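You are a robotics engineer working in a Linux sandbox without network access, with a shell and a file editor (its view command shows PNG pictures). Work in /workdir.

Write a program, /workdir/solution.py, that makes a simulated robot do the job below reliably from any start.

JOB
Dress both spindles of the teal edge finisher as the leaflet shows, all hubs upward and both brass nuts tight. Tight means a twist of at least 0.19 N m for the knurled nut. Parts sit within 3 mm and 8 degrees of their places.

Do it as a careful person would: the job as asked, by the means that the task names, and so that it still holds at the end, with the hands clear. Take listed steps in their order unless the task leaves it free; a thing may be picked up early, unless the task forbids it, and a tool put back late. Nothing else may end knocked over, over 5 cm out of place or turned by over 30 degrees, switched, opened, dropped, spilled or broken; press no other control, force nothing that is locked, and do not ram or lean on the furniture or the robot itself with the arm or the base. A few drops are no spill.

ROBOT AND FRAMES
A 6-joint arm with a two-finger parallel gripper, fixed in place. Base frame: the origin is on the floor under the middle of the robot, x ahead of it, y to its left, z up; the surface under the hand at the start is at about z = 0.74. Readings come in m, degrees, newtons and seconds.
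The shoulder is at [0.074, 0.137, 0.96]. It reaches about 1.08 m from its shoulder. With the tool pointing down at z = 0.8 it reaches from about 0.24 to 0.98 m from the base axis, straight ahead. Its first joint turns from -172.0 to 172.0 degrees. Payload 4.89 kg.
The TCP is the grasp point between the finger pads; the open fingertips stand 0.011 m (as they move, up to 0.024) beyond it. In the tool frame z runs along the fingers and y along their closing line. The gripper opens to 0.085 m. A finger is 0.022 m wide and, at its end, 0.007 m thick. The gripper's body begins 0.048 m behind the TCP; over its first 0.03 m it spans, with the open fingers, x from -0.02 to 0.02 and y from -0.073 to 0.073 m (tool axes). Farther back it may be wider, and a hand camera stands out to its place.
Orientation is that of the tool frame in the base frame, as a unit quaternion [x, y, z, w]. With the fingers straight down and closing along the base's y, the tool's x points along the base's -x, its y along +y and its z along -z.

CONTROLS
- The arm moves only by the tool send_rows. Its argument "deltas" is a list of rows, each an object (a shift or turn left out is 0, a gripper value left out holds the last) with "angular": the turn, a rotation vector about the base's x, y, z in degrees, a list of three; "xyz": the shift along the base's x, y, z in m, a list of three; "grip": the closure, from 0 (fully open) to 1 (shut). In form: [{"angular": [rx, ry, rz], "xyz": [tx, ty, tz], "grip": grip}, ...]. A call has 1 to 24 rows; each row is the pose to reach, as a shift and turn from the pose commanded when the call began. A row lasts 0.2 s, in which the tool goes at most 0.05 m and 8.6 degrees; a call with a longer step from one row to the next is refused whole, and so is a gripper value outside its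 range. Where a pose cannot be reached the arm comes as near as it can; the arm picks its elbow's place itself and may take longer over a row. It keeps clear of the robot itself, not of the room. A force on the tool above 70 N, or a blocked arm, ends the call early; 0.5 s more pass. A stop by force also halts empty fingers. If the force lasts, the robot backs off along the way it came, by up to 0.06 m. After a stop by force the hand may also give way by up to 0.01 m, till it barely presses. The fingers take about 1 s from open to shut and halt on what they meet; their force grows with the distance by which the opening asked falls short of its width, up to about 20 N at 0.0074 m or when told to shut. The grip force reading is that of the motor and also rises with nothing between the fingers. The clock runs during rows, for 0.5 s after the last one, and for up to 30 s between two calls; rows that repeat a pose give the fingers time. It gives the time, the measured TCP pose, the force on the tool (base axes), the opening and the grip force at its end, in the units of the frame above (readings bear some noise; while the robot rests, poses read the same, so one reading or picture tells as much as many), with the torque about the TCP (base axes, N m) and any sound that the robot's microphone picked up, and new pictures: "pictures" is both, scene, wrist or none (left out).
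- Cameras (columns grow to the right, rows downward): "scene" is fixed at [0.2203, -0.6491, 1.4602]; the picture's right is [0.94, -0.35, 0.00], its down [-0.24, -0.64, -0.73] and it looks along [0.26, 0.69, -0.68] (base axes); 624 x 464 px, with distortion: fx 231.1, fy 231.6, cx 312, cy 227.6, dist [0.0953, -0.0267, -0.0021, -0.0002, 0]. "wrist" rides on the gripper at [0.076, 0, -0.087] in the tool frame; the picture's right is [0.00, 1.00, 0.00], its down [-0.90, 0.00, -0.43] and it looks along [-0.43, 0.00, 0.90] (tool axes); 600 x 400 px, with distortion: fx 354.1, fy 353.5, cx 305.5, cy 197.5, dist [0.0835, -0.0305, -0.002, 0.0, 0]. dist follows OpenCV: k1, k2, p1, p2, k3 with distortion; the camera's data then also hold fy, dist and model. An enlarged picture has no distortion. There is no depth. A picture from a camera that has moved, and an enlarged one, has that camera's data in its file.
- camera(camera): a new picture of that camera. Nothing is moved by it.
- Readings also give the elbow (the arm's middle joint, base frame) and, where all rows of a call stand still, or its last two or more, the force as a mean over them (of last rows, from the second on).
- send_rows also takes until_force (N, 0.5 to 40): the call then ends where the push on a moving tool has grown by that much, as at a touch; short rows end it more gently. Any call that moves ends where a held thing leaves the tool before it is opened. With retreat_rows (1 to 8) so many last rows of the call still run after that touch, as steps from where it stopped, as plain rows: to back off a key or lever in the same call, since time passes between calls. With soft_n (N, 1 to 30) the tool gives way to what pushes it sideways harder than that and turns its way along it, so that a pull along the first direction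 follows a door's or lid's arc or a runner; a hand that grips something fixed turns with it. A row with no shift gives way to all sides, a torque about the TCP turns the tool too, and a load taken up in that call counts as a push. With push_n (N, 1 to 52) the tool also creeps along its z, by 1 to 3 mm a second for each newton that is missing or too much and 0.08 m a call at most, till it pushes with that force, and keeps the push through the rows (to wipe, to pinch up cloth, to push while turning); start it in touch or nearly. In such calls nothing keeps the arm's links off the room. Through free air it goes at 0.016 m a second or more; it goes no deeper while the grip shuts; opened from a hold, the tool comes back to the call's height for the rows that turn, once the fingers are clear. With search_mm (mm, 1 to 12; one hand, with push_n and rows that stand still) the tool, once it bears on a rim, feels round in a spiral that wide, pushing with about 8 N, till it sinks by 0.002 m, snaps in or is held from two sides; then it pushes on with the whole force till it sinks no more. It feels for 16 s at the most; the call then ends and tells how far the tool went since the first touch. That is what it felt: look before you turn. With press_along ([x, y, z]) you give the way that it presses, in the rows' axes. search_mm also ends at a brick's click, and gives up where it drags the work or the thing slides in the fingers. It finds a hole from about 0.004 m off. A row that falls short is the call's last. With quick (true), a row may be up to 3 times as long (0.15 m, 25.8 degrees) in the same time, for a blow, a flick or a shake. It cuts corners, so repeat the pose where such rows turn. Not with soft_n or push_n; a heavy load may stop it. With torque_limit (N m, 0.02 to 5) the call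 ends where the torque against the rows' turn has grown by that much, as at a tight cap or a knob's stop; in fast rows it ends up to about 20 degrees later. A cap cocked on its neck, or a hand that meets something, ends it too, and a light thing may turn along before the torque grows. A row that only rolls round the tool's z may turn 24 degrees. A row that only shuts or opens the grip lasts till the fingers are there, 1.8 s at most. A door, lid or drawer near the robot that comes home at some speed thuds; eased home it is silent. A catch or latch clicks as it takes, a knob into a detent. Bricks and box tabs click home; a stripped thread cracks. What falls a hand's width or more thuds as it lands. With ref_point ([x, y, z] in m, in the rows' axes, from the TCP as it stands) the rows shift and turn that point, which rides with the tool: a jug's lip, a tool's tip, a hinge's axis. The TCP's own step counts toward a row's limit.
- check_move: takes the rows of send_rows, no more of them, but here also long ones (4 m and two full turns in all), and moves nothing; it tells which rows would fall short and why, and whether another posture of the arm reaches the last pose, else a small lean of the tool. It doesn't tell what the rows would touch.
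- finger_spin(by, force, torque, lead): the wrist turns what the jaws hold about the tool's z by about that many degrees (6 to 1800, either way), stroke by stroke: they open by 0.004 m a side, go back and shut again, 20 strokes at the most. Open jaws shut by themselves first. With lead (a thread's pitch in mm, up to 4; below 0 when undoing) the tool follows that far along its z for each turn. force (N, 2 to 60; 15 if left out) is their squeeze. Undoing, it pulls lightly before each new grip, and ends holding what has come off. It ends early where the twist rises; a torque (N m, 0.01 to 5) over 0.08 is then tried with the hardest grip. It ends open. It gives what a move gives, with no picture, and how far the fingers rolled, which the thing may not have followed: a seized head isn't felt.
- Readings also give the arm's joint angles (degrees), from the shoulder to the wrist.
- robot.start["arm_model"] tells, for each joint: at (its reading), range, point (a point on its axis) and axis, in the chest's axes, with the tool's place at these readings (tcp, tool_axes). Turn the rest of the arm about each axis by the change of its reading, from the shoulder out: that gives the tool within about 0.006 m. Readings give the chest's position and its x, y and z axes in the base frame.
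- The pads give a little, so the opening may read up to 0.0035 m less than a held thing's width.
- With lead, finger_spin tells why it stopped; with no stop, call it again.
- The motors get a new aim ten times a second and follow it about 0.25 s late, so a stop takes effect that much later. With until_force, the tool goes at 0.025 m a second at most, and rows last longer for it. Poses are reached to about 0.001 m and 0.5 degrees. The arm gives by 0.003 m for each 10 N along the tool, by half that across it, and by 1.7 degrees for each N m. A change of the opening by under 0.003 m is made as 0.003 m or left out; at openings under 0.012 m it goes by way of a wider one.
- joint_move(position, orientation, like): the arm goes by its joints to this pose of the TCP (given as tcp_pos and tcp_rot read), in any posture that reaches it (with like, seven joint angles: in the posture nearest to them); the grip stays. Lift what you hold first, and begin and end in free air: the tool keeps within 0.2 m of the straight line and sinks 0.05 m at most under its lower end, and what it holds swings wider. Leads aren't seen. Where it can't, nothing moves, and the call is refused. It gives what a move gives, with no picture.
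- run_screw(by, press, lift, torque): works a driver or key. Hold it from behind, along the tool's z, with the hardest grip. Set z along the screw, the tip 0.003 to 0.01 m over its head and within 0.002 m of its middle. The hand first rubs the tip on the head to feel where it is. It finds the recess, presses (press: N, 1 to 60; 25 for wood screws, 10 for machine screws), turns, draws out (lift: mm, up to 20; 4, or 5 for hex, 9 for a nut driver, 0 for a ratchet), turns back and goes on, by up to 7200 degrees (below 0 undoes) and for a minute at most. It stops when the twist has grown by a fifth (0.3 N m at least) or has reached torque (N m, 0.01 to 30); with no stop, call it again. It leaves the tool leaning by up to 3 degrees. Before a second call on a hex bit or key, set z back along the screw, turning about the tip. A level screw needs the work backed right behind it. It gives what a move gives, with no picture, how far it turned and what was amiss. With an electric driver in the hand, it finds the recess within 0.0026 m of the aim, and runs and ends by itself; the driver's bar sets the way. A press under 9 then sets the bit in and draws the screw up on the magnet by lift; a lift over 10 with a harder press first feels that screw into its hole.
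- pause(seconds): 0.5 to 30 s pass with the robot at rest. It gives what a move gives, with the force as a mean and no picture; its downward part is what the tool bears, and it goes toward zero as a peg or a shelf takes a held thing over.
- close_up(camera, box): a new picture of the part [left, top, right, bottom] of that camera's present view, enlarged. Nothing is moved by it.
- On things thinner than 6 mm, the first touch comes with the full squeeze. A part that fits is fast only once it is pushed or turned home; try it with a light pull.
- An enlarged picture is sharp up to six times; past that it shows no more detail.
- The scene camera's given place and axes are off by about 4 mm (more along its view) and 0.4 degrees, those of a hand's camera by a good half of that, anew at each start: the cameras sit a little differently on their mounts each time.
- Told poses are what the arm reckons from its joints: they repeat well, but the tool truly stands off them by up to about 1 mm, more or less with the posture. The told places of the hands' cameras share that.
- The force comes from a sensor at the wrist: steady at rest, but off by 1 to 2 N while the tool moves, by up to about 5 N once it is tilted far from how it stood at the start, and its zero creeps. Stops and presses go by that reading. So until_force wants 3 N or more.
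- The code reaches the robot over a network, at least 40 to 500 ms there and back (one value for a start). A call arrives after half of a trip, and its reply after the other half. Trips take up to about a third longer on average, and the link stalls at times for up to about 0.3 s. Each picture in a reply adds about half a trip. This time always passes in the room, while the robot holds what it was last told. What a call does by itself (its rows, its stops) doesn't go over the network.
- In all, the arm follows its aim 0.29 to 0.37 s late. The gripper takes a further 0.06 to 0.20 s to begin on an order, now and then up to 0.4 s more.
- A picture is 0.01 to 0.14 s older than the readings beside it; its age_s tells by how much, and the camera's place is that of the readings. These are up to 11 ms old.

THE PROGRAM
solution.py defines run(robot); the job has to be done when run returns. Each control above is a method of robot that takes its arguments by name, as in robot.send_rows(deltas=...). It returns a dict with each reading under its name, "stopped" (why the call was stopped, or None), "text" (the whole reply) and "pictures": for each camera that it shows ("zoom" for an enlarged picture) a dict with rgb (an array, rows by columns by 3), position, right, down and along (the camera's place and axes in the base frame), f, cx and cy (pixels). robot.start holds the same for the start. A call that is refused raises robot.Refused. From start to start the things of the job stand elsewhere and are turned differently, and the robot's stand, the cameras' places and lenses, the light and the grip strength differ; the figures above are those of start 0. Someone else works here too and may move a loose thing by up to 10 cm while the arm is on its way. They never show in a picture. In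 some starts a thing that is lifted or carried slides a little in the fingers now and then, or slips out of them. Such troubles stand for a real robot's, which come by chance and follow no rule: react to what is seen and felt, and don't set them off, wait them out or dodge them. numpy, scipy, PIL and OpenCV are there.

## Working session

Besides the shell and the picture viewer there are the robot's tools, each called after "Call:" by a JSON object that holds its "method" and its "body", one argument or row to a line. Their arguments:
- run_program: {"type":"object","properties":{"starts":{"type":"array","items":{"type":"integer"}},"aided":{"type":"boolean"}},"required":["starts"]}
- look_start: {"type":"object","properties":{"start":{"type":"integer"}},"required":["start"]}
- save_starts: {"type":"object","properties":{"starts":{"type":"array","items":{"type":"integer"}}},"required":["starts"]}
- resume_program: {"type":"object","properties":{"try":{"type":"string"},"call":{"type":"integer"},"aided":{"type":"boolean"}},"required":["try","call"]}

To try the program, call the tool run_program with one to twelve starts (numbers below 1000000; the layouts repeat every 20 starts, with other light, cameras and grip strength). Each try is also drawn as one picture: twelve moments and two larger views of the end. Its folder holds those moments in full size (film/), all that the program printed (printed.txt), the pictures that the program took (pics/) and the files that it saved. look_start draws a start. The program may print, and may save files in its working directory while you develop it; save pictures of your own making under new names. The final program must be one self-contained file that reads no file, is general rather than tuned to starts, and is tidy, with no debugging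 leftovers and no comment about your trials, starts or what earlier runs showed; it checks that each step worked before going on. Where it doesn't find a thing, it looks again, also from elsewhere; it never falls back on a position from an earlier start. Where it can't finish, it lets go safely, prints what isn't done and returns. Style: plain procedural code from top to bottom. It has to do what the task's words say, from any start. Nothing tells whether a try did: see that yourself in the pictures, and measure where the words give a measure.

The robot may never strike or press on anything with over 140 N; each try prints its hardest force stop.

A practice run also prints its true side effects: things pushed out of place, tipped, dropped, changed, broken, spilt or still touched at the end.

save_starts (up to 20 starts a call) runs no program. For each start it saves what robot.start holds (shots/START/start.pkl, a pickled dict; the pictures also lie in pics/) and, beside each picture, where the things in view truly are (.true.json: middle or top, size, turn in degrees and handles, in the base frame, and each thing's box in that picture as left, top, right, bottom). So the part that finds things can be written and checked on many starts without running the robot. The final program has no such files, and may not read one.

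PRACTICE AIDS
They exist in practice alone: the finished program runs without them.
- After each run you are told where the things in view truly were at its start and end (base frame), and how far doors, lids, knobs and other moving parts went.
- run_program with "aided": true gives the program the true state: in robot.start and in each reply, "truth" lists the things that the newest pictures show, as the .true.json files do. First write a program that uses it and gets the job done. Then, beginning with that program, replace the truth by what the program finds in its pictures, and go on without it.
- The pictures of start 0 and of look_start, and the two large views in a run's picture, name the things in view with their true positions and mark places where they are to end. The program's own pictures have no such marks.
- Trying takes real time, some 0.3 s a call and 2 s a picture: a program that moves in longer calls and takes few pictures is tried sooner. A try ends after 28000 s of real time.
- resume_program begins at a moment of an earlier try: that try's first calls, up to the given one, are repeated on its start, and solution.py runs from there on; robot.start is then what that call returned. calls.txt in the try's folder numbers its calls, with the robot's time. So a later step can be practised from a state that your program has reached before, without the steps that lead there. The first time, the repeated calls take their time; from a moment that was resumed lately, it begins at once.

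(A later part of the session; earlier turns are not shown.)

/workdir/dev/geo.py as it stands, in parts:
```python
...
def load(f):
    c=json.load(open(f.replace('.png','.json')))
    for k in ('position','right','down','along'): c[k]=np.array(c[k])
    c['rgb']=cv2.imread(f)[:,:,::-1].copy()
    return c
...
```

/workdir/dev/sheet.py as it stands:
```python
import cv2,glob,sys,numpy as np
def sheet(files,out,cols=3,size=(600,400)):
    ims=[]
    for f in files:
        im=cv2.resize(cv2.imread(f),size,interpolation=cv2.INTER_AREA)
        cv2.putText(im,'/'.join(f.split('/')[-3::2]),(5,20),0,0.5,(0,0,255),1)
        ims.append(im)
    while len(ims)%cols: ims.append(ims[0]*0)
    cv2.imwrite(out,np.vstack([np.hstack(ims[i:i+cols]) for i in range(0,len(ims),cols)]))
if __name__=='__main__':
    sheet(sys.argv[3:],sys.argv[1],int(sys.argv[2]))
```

```bash
cd /workdir; cat dev/exp2.py; ls runs/008_start0 runs/008_start0/pics runs/005_start0/pics runs/007_start0/pics; python3 - <<'E'
import pickle,glob
for d in sorted(glob.glob('runs/01[12]_start1*')):
    T=pickle.load(open(d+'/truth.pkl','rb'))
    print(d[-3:], ' '.join(f"{t['name'].split()[0][:4]}({t['centre'][0]:.2f},{t['centre'][1]:.2f})" for t in T if 'centre' in t))
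print(T[0])
for t in T: print(t)
E
```

```text
def txt(r): return ' | '.join(l for l in r['text'].split('\n') if not l.startswith(('joint','elbow','chest')))
def run(robot):
    init(robot)
    for xy,k,top in (([0.57,0.051],0,0.889),([0.774,0.468],1,0.897)):
        name='knurled nut'
        move(robot,[*xy,0.96],0,grip=G(0.05))
        move(robot,[*xy,0.743+ext(0.034)])
        r=grip(robot,1.0); print('grip',short(r))
        r=move(robot,[*xy,0.95]); print('lift',short(r))
        r=move(robot,[*SP[k],0.95],0); print('over',short(r))
        off=0.003+ext(0.034)
        zoom(robot,np.array(r['tcp_pos'])-[0,0,off-0.016],150)
        move(robot,[*SP[k],top+0.006+off])
        r=move(robot,[*SP[k],top-0.012+off],step=0.001,until_force=4); print('down',short(r),'bottom z',round(r['tcp_pos'][2]-off,4))
        r=robot.camera(camera='wrist'); print(tr(r,name,SP[k]))
        for i in range(10):
            r=robot.finger_spin(by=360 if i<2 else 1080,lead=1.5,torque=0.25,force=20); S['r']=r; print(txt(r))
            r2=robot.camera(camera='wrist'); print(tr(r2,name,SP[k]))
            if tr(r2,name,SP[k])[3][0]<top-0.0145: break
        init2=np.array(r['tcp_pos']); S['p']=init2; S['q']=R.from_quat(r['tcp_rot']); M=S['q'].as_matrix(); S['yaw']=np.degrees(np.arctan2(-M[0,1],M[1,1]))
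        move(robot,[*SP[k],0.96])
runs/005_start0/pics:
000_scene.json
000_scene.png
000_wrist.json
000_wrist.png
003_zoom.json
003_zoom.png
008_zoom.json
008_zoom.png
013_zoom.json
013_zoom.png
018_zoom.json
018_zoom.png
023_zoom.json
023_zoom.png
027_zoom.json
027_zoom.png
032_zoom.json
032_zoom.png
036_wrist.json
036_wrist.png
037_zoom.json
037_zoom.png
040_wrist.json
040_wrist.png
041_zoom.json
041_zoom.png
043_wrist.json
043_wrist.png
044_zoom.json
044_zoom.png
047_zoom.json
047_zoom.png
049_wrist.json
049_wrist.png
050_zoom.json
050_zoom.png
053_wrist.json
053_wrist.png
054_zoom.json
054_zoom.png
056_wrist.json
056_wrist.png
057_zoom.json
057_zoom.png
060_zoom.json
060_zoom.png

runs/007_start0/pics:
000_scene.json
000_scene.png
000_wrist.json
000_wrist.png
002_zoom.json
002_zoom.png
005_zoom.json
005_zoom.png
009_zoom.json
009_zoom.png
011_zoom.json
011_zoom.png
014_zoom.json
014_zoom.png
016_zoom.json
016_zoom.png
019_zoom.json
019_zoom.png
023_zoom.json
023_zoom.png
025_zoom.json
025_zoom.png
028_zoom.json
028_zoom.png
077_zoom.json
077_zoom.png
079_zoom.json
079_zoom.png

runs/008_start0:
calls.txt
film
film.png
pics
printed.txt
solution.py

runs/008_start0/pics:
000_scene.json
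000_scene.png
000_wrist.json
000_wrist.png
010_wrist.json
010_wrist.png
011_zoom.json
011_zoom.png
016_wrist.json
016_wrist.png
020_wrist.json
020_wrist.png
030_wrist.json
030_wrist.png
031_zoom.json
031_zoom.png
036_wrist.json
036_wrist.png
040_wrist.json
040_wrist.png
050_wrist.json
050_wrist.png
051_zoom.json
051_zoom.png
056_wrist.json
056_wrist.png
060_wrist.json
060_wrist.png
070_wrist.json
070_wrist.png
071_zoom.json
071_zoom.png
075_wrist.json
075_wrist.png
078_wrist.json
078_wrist.png
088_wrist.json
088_wrist.png
089_zoom.json
089_zoom.png
095_wrist.json
095_wrist.png
098_wrist.json
098_wrist.png
108_wrist.json
108_wrist.png
109_zoom.json
109_zoom.png
114_wrist.json
114_wrist.png
117_wrist.json
117_wrist.png
126_wrist.json
126_wrist.png
127_zoom.json
127_zoom.png
131_wrist.json
131_wrist.png
134_wrist.json
134_wrist.png
100 stee(0.67,0.33) bris(0.79,0.29) groo(0.51,0.22) stee(0.86,0.05) cott(0.51,-0.08) felt(0.64,-0.26) spac(0.84,-0.14) knur(0.77,0.47) knur(0.57,0.05) leaf(1.02,0.39)
101 stee(0.54,0.06) bris(0.69,0.09) groo(0.58,0.30) stee(0.47,-0.59) cott(0.86,-0.47) felt(0.38,-0.14) spac(0.84,-0.33) knur(0.36,0.11) knur(0.52,-0.50) leaf(0.90,0.18)
102 stee(0.57,-0.06) bris(0.79,0.36) groo(0.52,0.09) stee(0.90,-0.03) cott(0.67,-0.43) felt(0.87,-0.19) spac(0.68,-0.26) knur(0.62,0.24) knur(0.66,-0.19) leaf(0.99,0.31)
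103 stee(0.67,0.32) bris(0.79,0.30) groo(0.60,0.15) stee(0.54,-0.31) cott(0.76,-0.29) felt(0.93,-0.04) spac(0.55,-0.18) knur(0.80,0.20) knur(0.62,-0.14) leaf(1.02,0.29)
104 stee(0.85,0.04) bris(0.51,0.05) groo(0.72,0.37) stee(0.56,-0.08) cott(0.83,-0.47) felt(0.87,-0.14) spac(0.51,-0.32) knur(0.64,0.23) knur(0.60,-0.17) leaf(1.00,0.31)
105 stee(0.56,-0.04) bris(0.64,0.37) groo(0.59,0.09) stee(0.92,-0.01) cott(0.57,-0.19) felt(0.88,-0.21) spac(0.61,-0.43) knur(0.77,0.45) knur(0.70,-0.27) leaf(1.05,0.37)
106 stee(0.64,-0.08) bris(0.86,0.10) groo(0.70,0.12) stee(0.98,-0.21) cott(0.70,-0.52) felt(0.64,-0.37) spac(0.59,-0.21) knur(0.83,0.26) knur(0.53,-0.39)
107 stee(0.82,0.38) bris(0.79,0.26) groo(0.64,0.17) stee(0.65,0.03) cott(0.96,-0.49) felt(0.99,-0.18) spac(0.73,-0.51) knur(0.79,0.15) knur(0.91,-0.08) leaf(1.04,0.24)
108 stee(0.80,0.19) bris(0.60,0.02) groo(0.77,0.32) stee(0.91,-0.53) cott(0.96,-0.33) felt(0.57,-0.41) spac(0.76,-0.37) knur(0.70,-0.17) knur(0.71,-0.25) leaf(1.01,0.14)
109 stee(0.59,-0.08) bris(0.59,0.11) groo(0.71,0.09) stee(0.58,-0.44) cott(0.59,-0.21) felt(0.78,-0.59) spac(0.52,-0.35) knur(0.72,0.18) knur(0.80,-0.33) leaf(0.99,0.18)
110 stee(0.59,0.33) bris(0.58,0.10) groo(0.67,0.45) stee(0.60,-0.12) cott(0.70,-0.48) felt(0.69,-0.29) spac(0.57,-0.32) knur(0.53,0.22) knur(0.58,-0.01) leaf(0.93,0.28)
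111 stee(0.88,0.30) bris(0.77,0.25) groo(0.57,-0.09) stee(0.70,-0.08) cott(0.92,-0.38) felt(0.68,-0.35) spac(0.65,-0.55) knur(0.95,-0.10) knur(0.72,-0.18)
112 stee(0.61,0.42) bris(0.62,-0.04) groo(0.65,0.13) stee(0.69,-0.27) cott(0.88,-0.38) felt(0.89,-0.19) spac(0.77,-0.23) knur(0.57,0.11) knur(0.58,-0.36) leaf(0.95,0.32)
113 stee(0.87,0.18) bris(0.81,0.34) groo(0.62,0.39) stee(0.66,-0.23) cott(0.89,-0.01) felt(0.54,-0.04) spac(0.76,-0.26) knur(0.59,0.08) knur(0.55,-0.20) leaf(1.02,0.36)
114 stee(0.59,0.36) bris(0.85,0.23) groo(0.85,0.35) stee(0.74,-0.53) cott(0.86,-0.35) felt(0.94,-0.03) spac(0.55,-0.07) knur(0.62,0.01) knur(0.61,-0.40)
115 stee(0.88,0.02) bris(0.74,0.31) groo(0.85,0.18) stee(0.74,-0.21) cott(0.71,-0.42) felt(0.50,-0.10) spac(0.81,-0.22) knur(0.57,0.19) knur(0.65,0.02) leaf(1.04,0.33)
116 stee(0.64,-0.01) bris(0.75,0.20) groo(0.69,0.32) stee(0.68,-0.47) cott(0.55,-0.14) felt(0.92,-0.18) spac(0.75,-0.23) knur(0.93,-0.01) knur(0.67,-0.39) leaf(1.04,0.28)
117 stee(0.59,0.01) bris(0.55,0.17) groo(0.65,0.35) stee(0.62,-0.32) cott(0.96,-0.34) felt(0.55,-0.11) spac(0.84,-0.18) knur(0.92,0.09) knur(0.76,-0.23) leaf(1.00,0.38)
118 stee(0.53,-0.06) bris(0.59,0.29) groo(0.80,-0.02) stee(0.49,0.13) cott(0.49,-0.22) felt(0.79,-0.15) spac(0.64,-0.38) knur(0.70,0.33) knur(0.88,-0.07) leaf(0.90,0.35)
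119 stee(0.94,-0.05) bris(0.74,0.10) groo(0.75,0.22) stee(0.68,-0.16) cott(0.84,-0.38) felt(0.69,-0.33) spac(0.71,-0.46) knur(0.77,0.36) knur(0.92,-0.17)
{'name': 'steel flange', 'centre': [0.945, -0.049, 0.747], 'size': [0.048, 0.048, 0.014], 'yaw': 116.0, 'tilt': 0, 'foot_top_z': [0.74, 0.754]}
{'name': 'steel flange', 'centre': [0.945, -0.049, 0.747], 'size': [0.048, 0.048, 0.014], 'yaw': 116.0, 'tilt': 0, 'foot_top_z': [0.74, 0.754]}
{'name': 'bristle wheel', 'centre': [0.737, 0.096, 0.755], 'size': [0.1, 0.1, 0.03], 'yaw': -112.0, 'tilt': 0, 'foot_top_z': [0.74, 0.77]}
{'name': 'grooved burnisher', 'centre': [0.748, 0.218, 0.754], 'size': [0.048, 0.048, 0.028], 'yaw': 43.0, 'tilt': 0, 'foot_top_z': [0.74, 0.768]}
{'name': 'steel flange', 'centre': [0.678, -0.16, 0.747], 'size': [0.048, 0.048, 0.014], 'yaw': 53.0, 'tilt': 0, 'foot_top_z': [0.74, 0.754]}
{'name': 'cotton wheel', 'centre': [0.837, -0.379, 0.754], 'size': [0.1, 0.1, 0.028], 'yaw': 98.0, 'tilt': 0, 'foot_top_z': [0.74, 0.768]}
{'name': 'felt wheel', 'centre': [0.695, -0.328, 0.753], 'size': [0.09, 0.09, 0.026], 'yaw': -145.0, 'tilt': 0, 'foot_top_z': [0.74, 0.766]}
{'name': 'spacer', 'centre': [0.71, -0.464, 0.746], 'size': [0.026, 0.026, 0.012], 'yaw': 121.0, 'tilt': 0, 'foot_top_z': [0.74, 0.752]}
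{'name': 'knurled nut', 'centre': [0.774, 0.365, 0.748], 'size': [0.034, 0.034, 0.016], 'yaw': -145.0, 'tilt': 0, 'foot_top_z': [0.74, 0.756]}
{'name': 'knurled nut', 'centre': [0.921, -0.165, 0.748], 'size': [0.034, 0.034, 0.016], 'yaw': 125.0, 'tilt': 0, 'foot_top_z': [0.74, 0.756]}
```

View /workdir/start0/pics/000_scene.png

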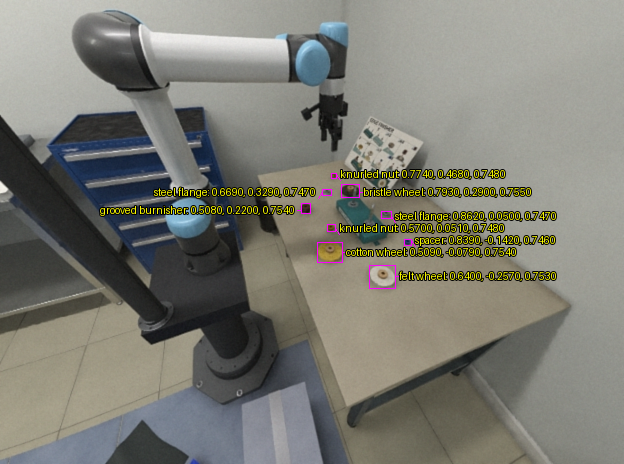

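View /workdir/dev/o107.png

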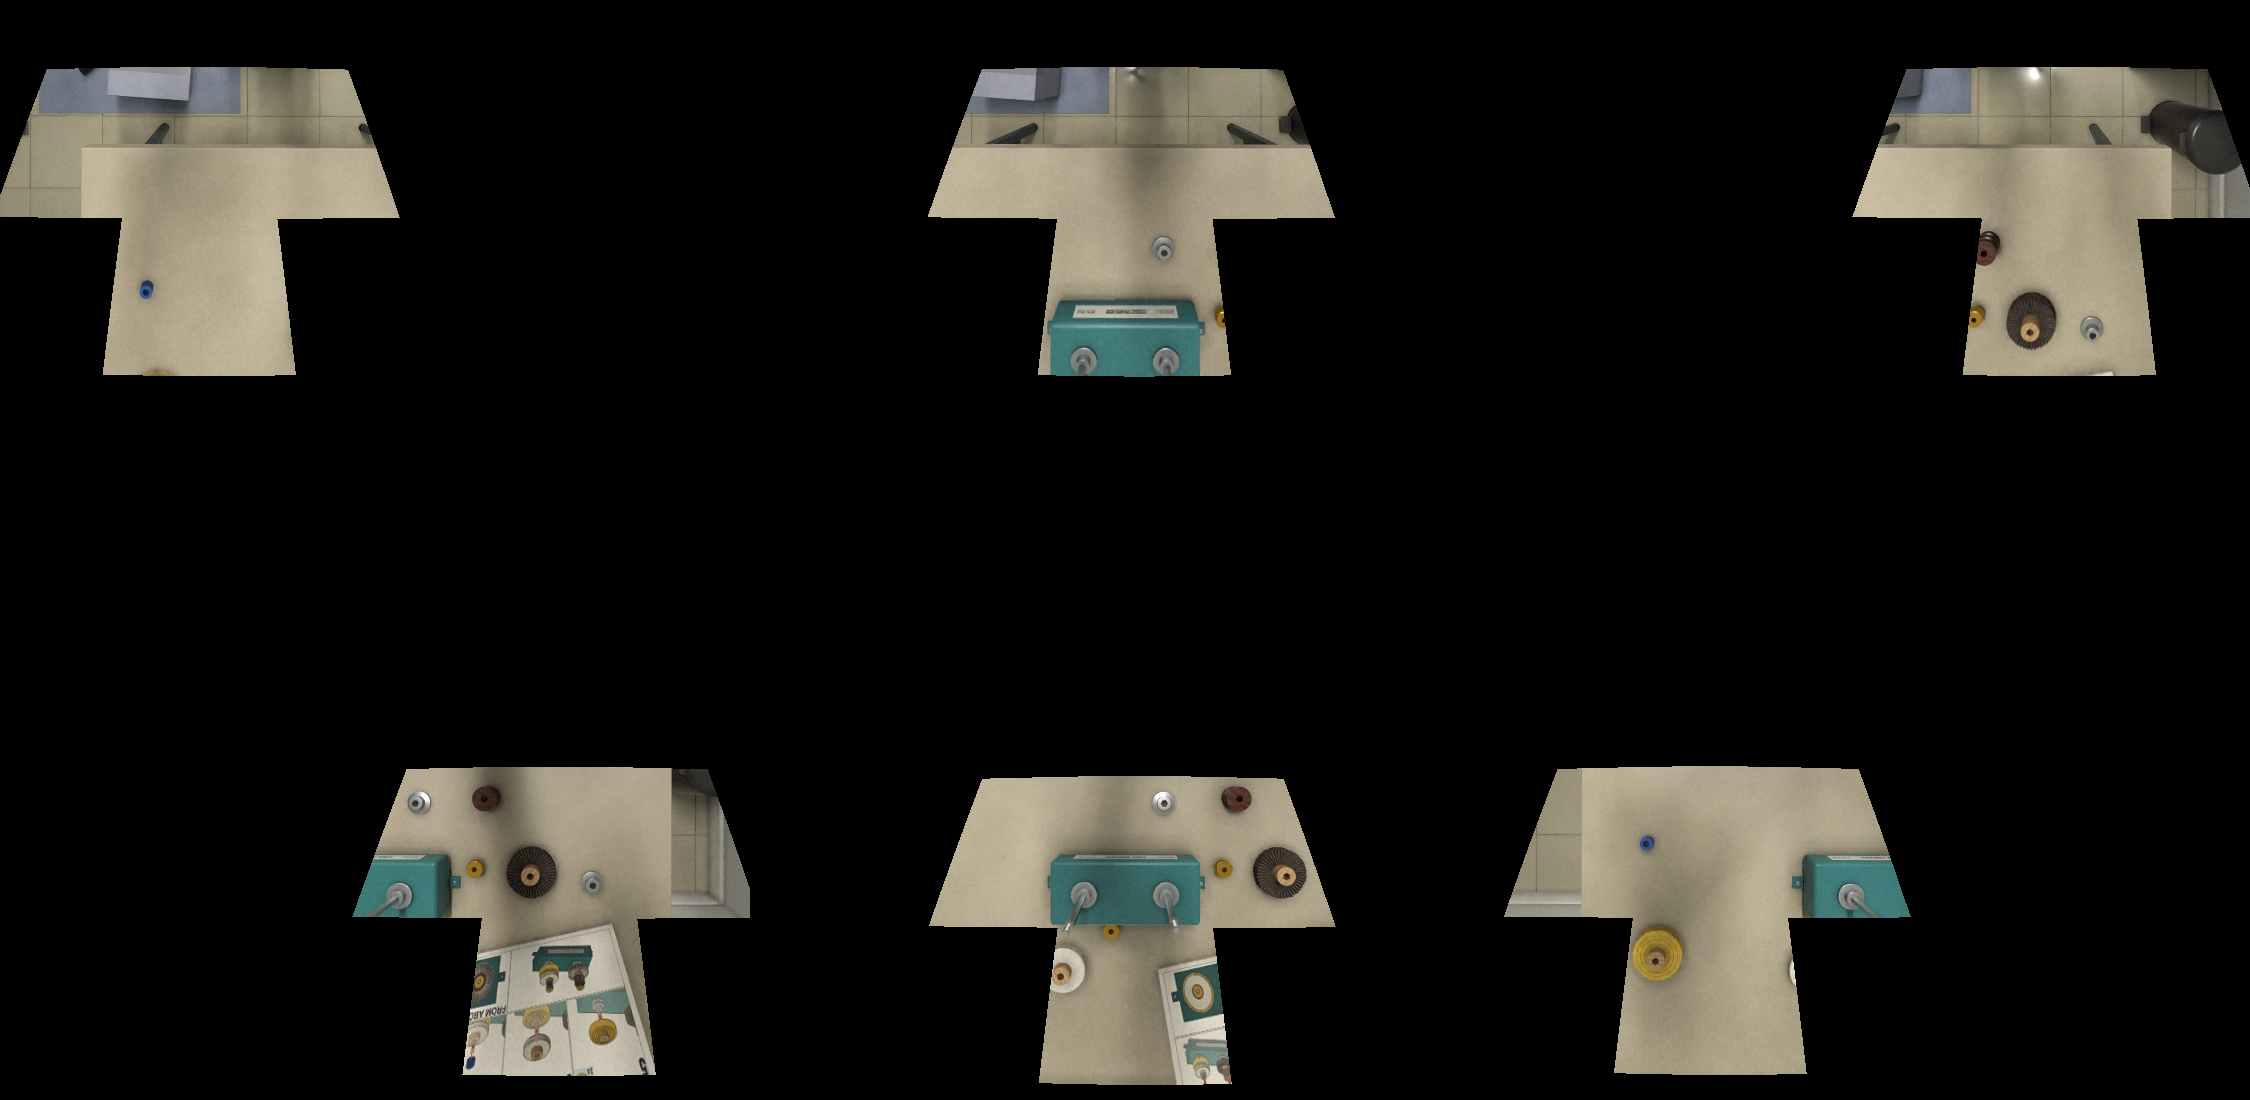

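```bash
cd /workdir; python3 dev/sheet.py dev/a.png 3 runs/005_start0/pics/0{03,08,13,18,23,27,32}_zoom.png runs/011_start107/pics/*wrist.png 2>&1 | tail -1; python3 dev/sheet.py dev/b.png 3 runs/008_start0/pics/*zoom.png runs/008_start0/pics/{010,016,020,050,060}_wrist.png; cat runs/008_start0/solution.py | tail -45
```

```text
def scene_zoom(robot,P,w=110):
    c=robot.start['pictures']['scene']
    d=np.array(P)-c['position']; z=d@c['along']
    x,y=d@c['right']/z,d@c['down']/z
    r2=x*x+y*y; k=1+0.0953*r2-0.0267*r2*r2
    u,v=c['cx']+c['f']*x*k,c['cy']+c['f']*y*k
    u=np.clip(u,w/2,624-w/2); v=np.clip(v,w*.37,464-w*.37)
    robot.close_up(camera='scene',box=[int(u-w/2),int(v-w*.37),int(u+w/2),int(v+w*.37)])
def short(r):
    e=(np.array(r['tcp_pos'])-S['p'])*1000; a=np.degrees((R.from_quat(r['tcp_rot'])*S['q'].inv()).as_rotvec())
    return f"t={r['t']} p={r['tcp_pos']} e={e.round(1).tolist()} a={a.round(2).tolist()} F={r['contact_force']} T={r['wrist_torque']} w={r['gripper_width']} g={r['grasp_force']} {r['stopped'] or ''}"
def ext(w): return np.interp(w,[0,.013,.0255,.0384,.0516,.0684,.0852],[.0243,.0247,.0243,.0233,.0211,.0173,.0113])
def G(w): return float(np.clip(1-w/0.0852,0,1))
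def tr(r,name,xy):
    c=[t for t in r['truth'] if t['name']==name]
    if c:
        t=min(c,key=lambda t:np.hypot(*(np.array(t['centre'][:2])-xy))); return t['centre'],t['yaw'],t['tilt'],t['foot_top_z']
SP=[np.array([0.7173,0.1252]),np.array([0.7174,-0.0247])]
def run(robot):
    init(robot)
    jobs=[('steel flange',[0.669,0.329],99,0.028,0.014,0),('steel flange',[0.862,0.05],63,0.028,0.014,1),('bristle wheel',[0.793,0.29],97,0.036,0.03,0),('grooved burnisher',[0.508,0.22],-126,0.048,0.028,0),
          ('cotton wheel',[0.509,-0.079],144,0.036,0.028,1),('felt wheel',[0.64,-0.257],19,0.036,0.026,1),('spacer',[0.839,-0.142],-151,0.026,0.012,1)]
    for name,xy,yaw,hub,h,k in jobs:
        print('=====',name)
        y=(yaw+30+30)%60-30
        w=hub+0.010
        move(robot,[*xy,0.96],y,grip=G(w))
        r=move(robot,[*xy,0.74+h+0.028]); w=r['gripper_width']
        r=move(robot,[*xy,0.74+0.02],step=0.002,until_force=3); print('touch',short(r),'tip height',round(r['tcp_pos'][2]-ext(w)-0.74,4))
        zt=r['tcp_pos'][2]-ext(w)+0.0015
        if 'burn' in name: zt=0.752
        move(robot,[*xy,zt+ext(hub)])
        r=grip(robot,1.0); print('grip',short(r))
        r=move(robot,[*xy,0.95]); print('lift',short(r))
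        r=move(robot,[*SP[k],0.95],0); print('over',short(r))
        robot.camera(camera='wrist')
        zoom(robot,np.array(r['tcp_pos'])-[0,0,ext(hub)-(0.74+h-zt)],150)
        off=zt-0.74+ext(hub)
        move(robot,[*SP[k],0.902+off])
        r=move(robot,[*SP[k],0.80+off],step=0.003,until_force=6); print('down',short(r),'bottom z',round(r['tcp_pos'][2]-off,4))
        r=robot.camera(camera='wrist'); print(tr(r,name,SP[k]))
        r=grip(robot,G(hub+0.012)); print('open',short(r))
        r=move(robot,[*SP[k],0.95])
        r=robot.camera(camera='wrist'); print(tr(r,name,SP[k]))
        if tr(r,name,SP[k])[0][2]>0.88: return
```

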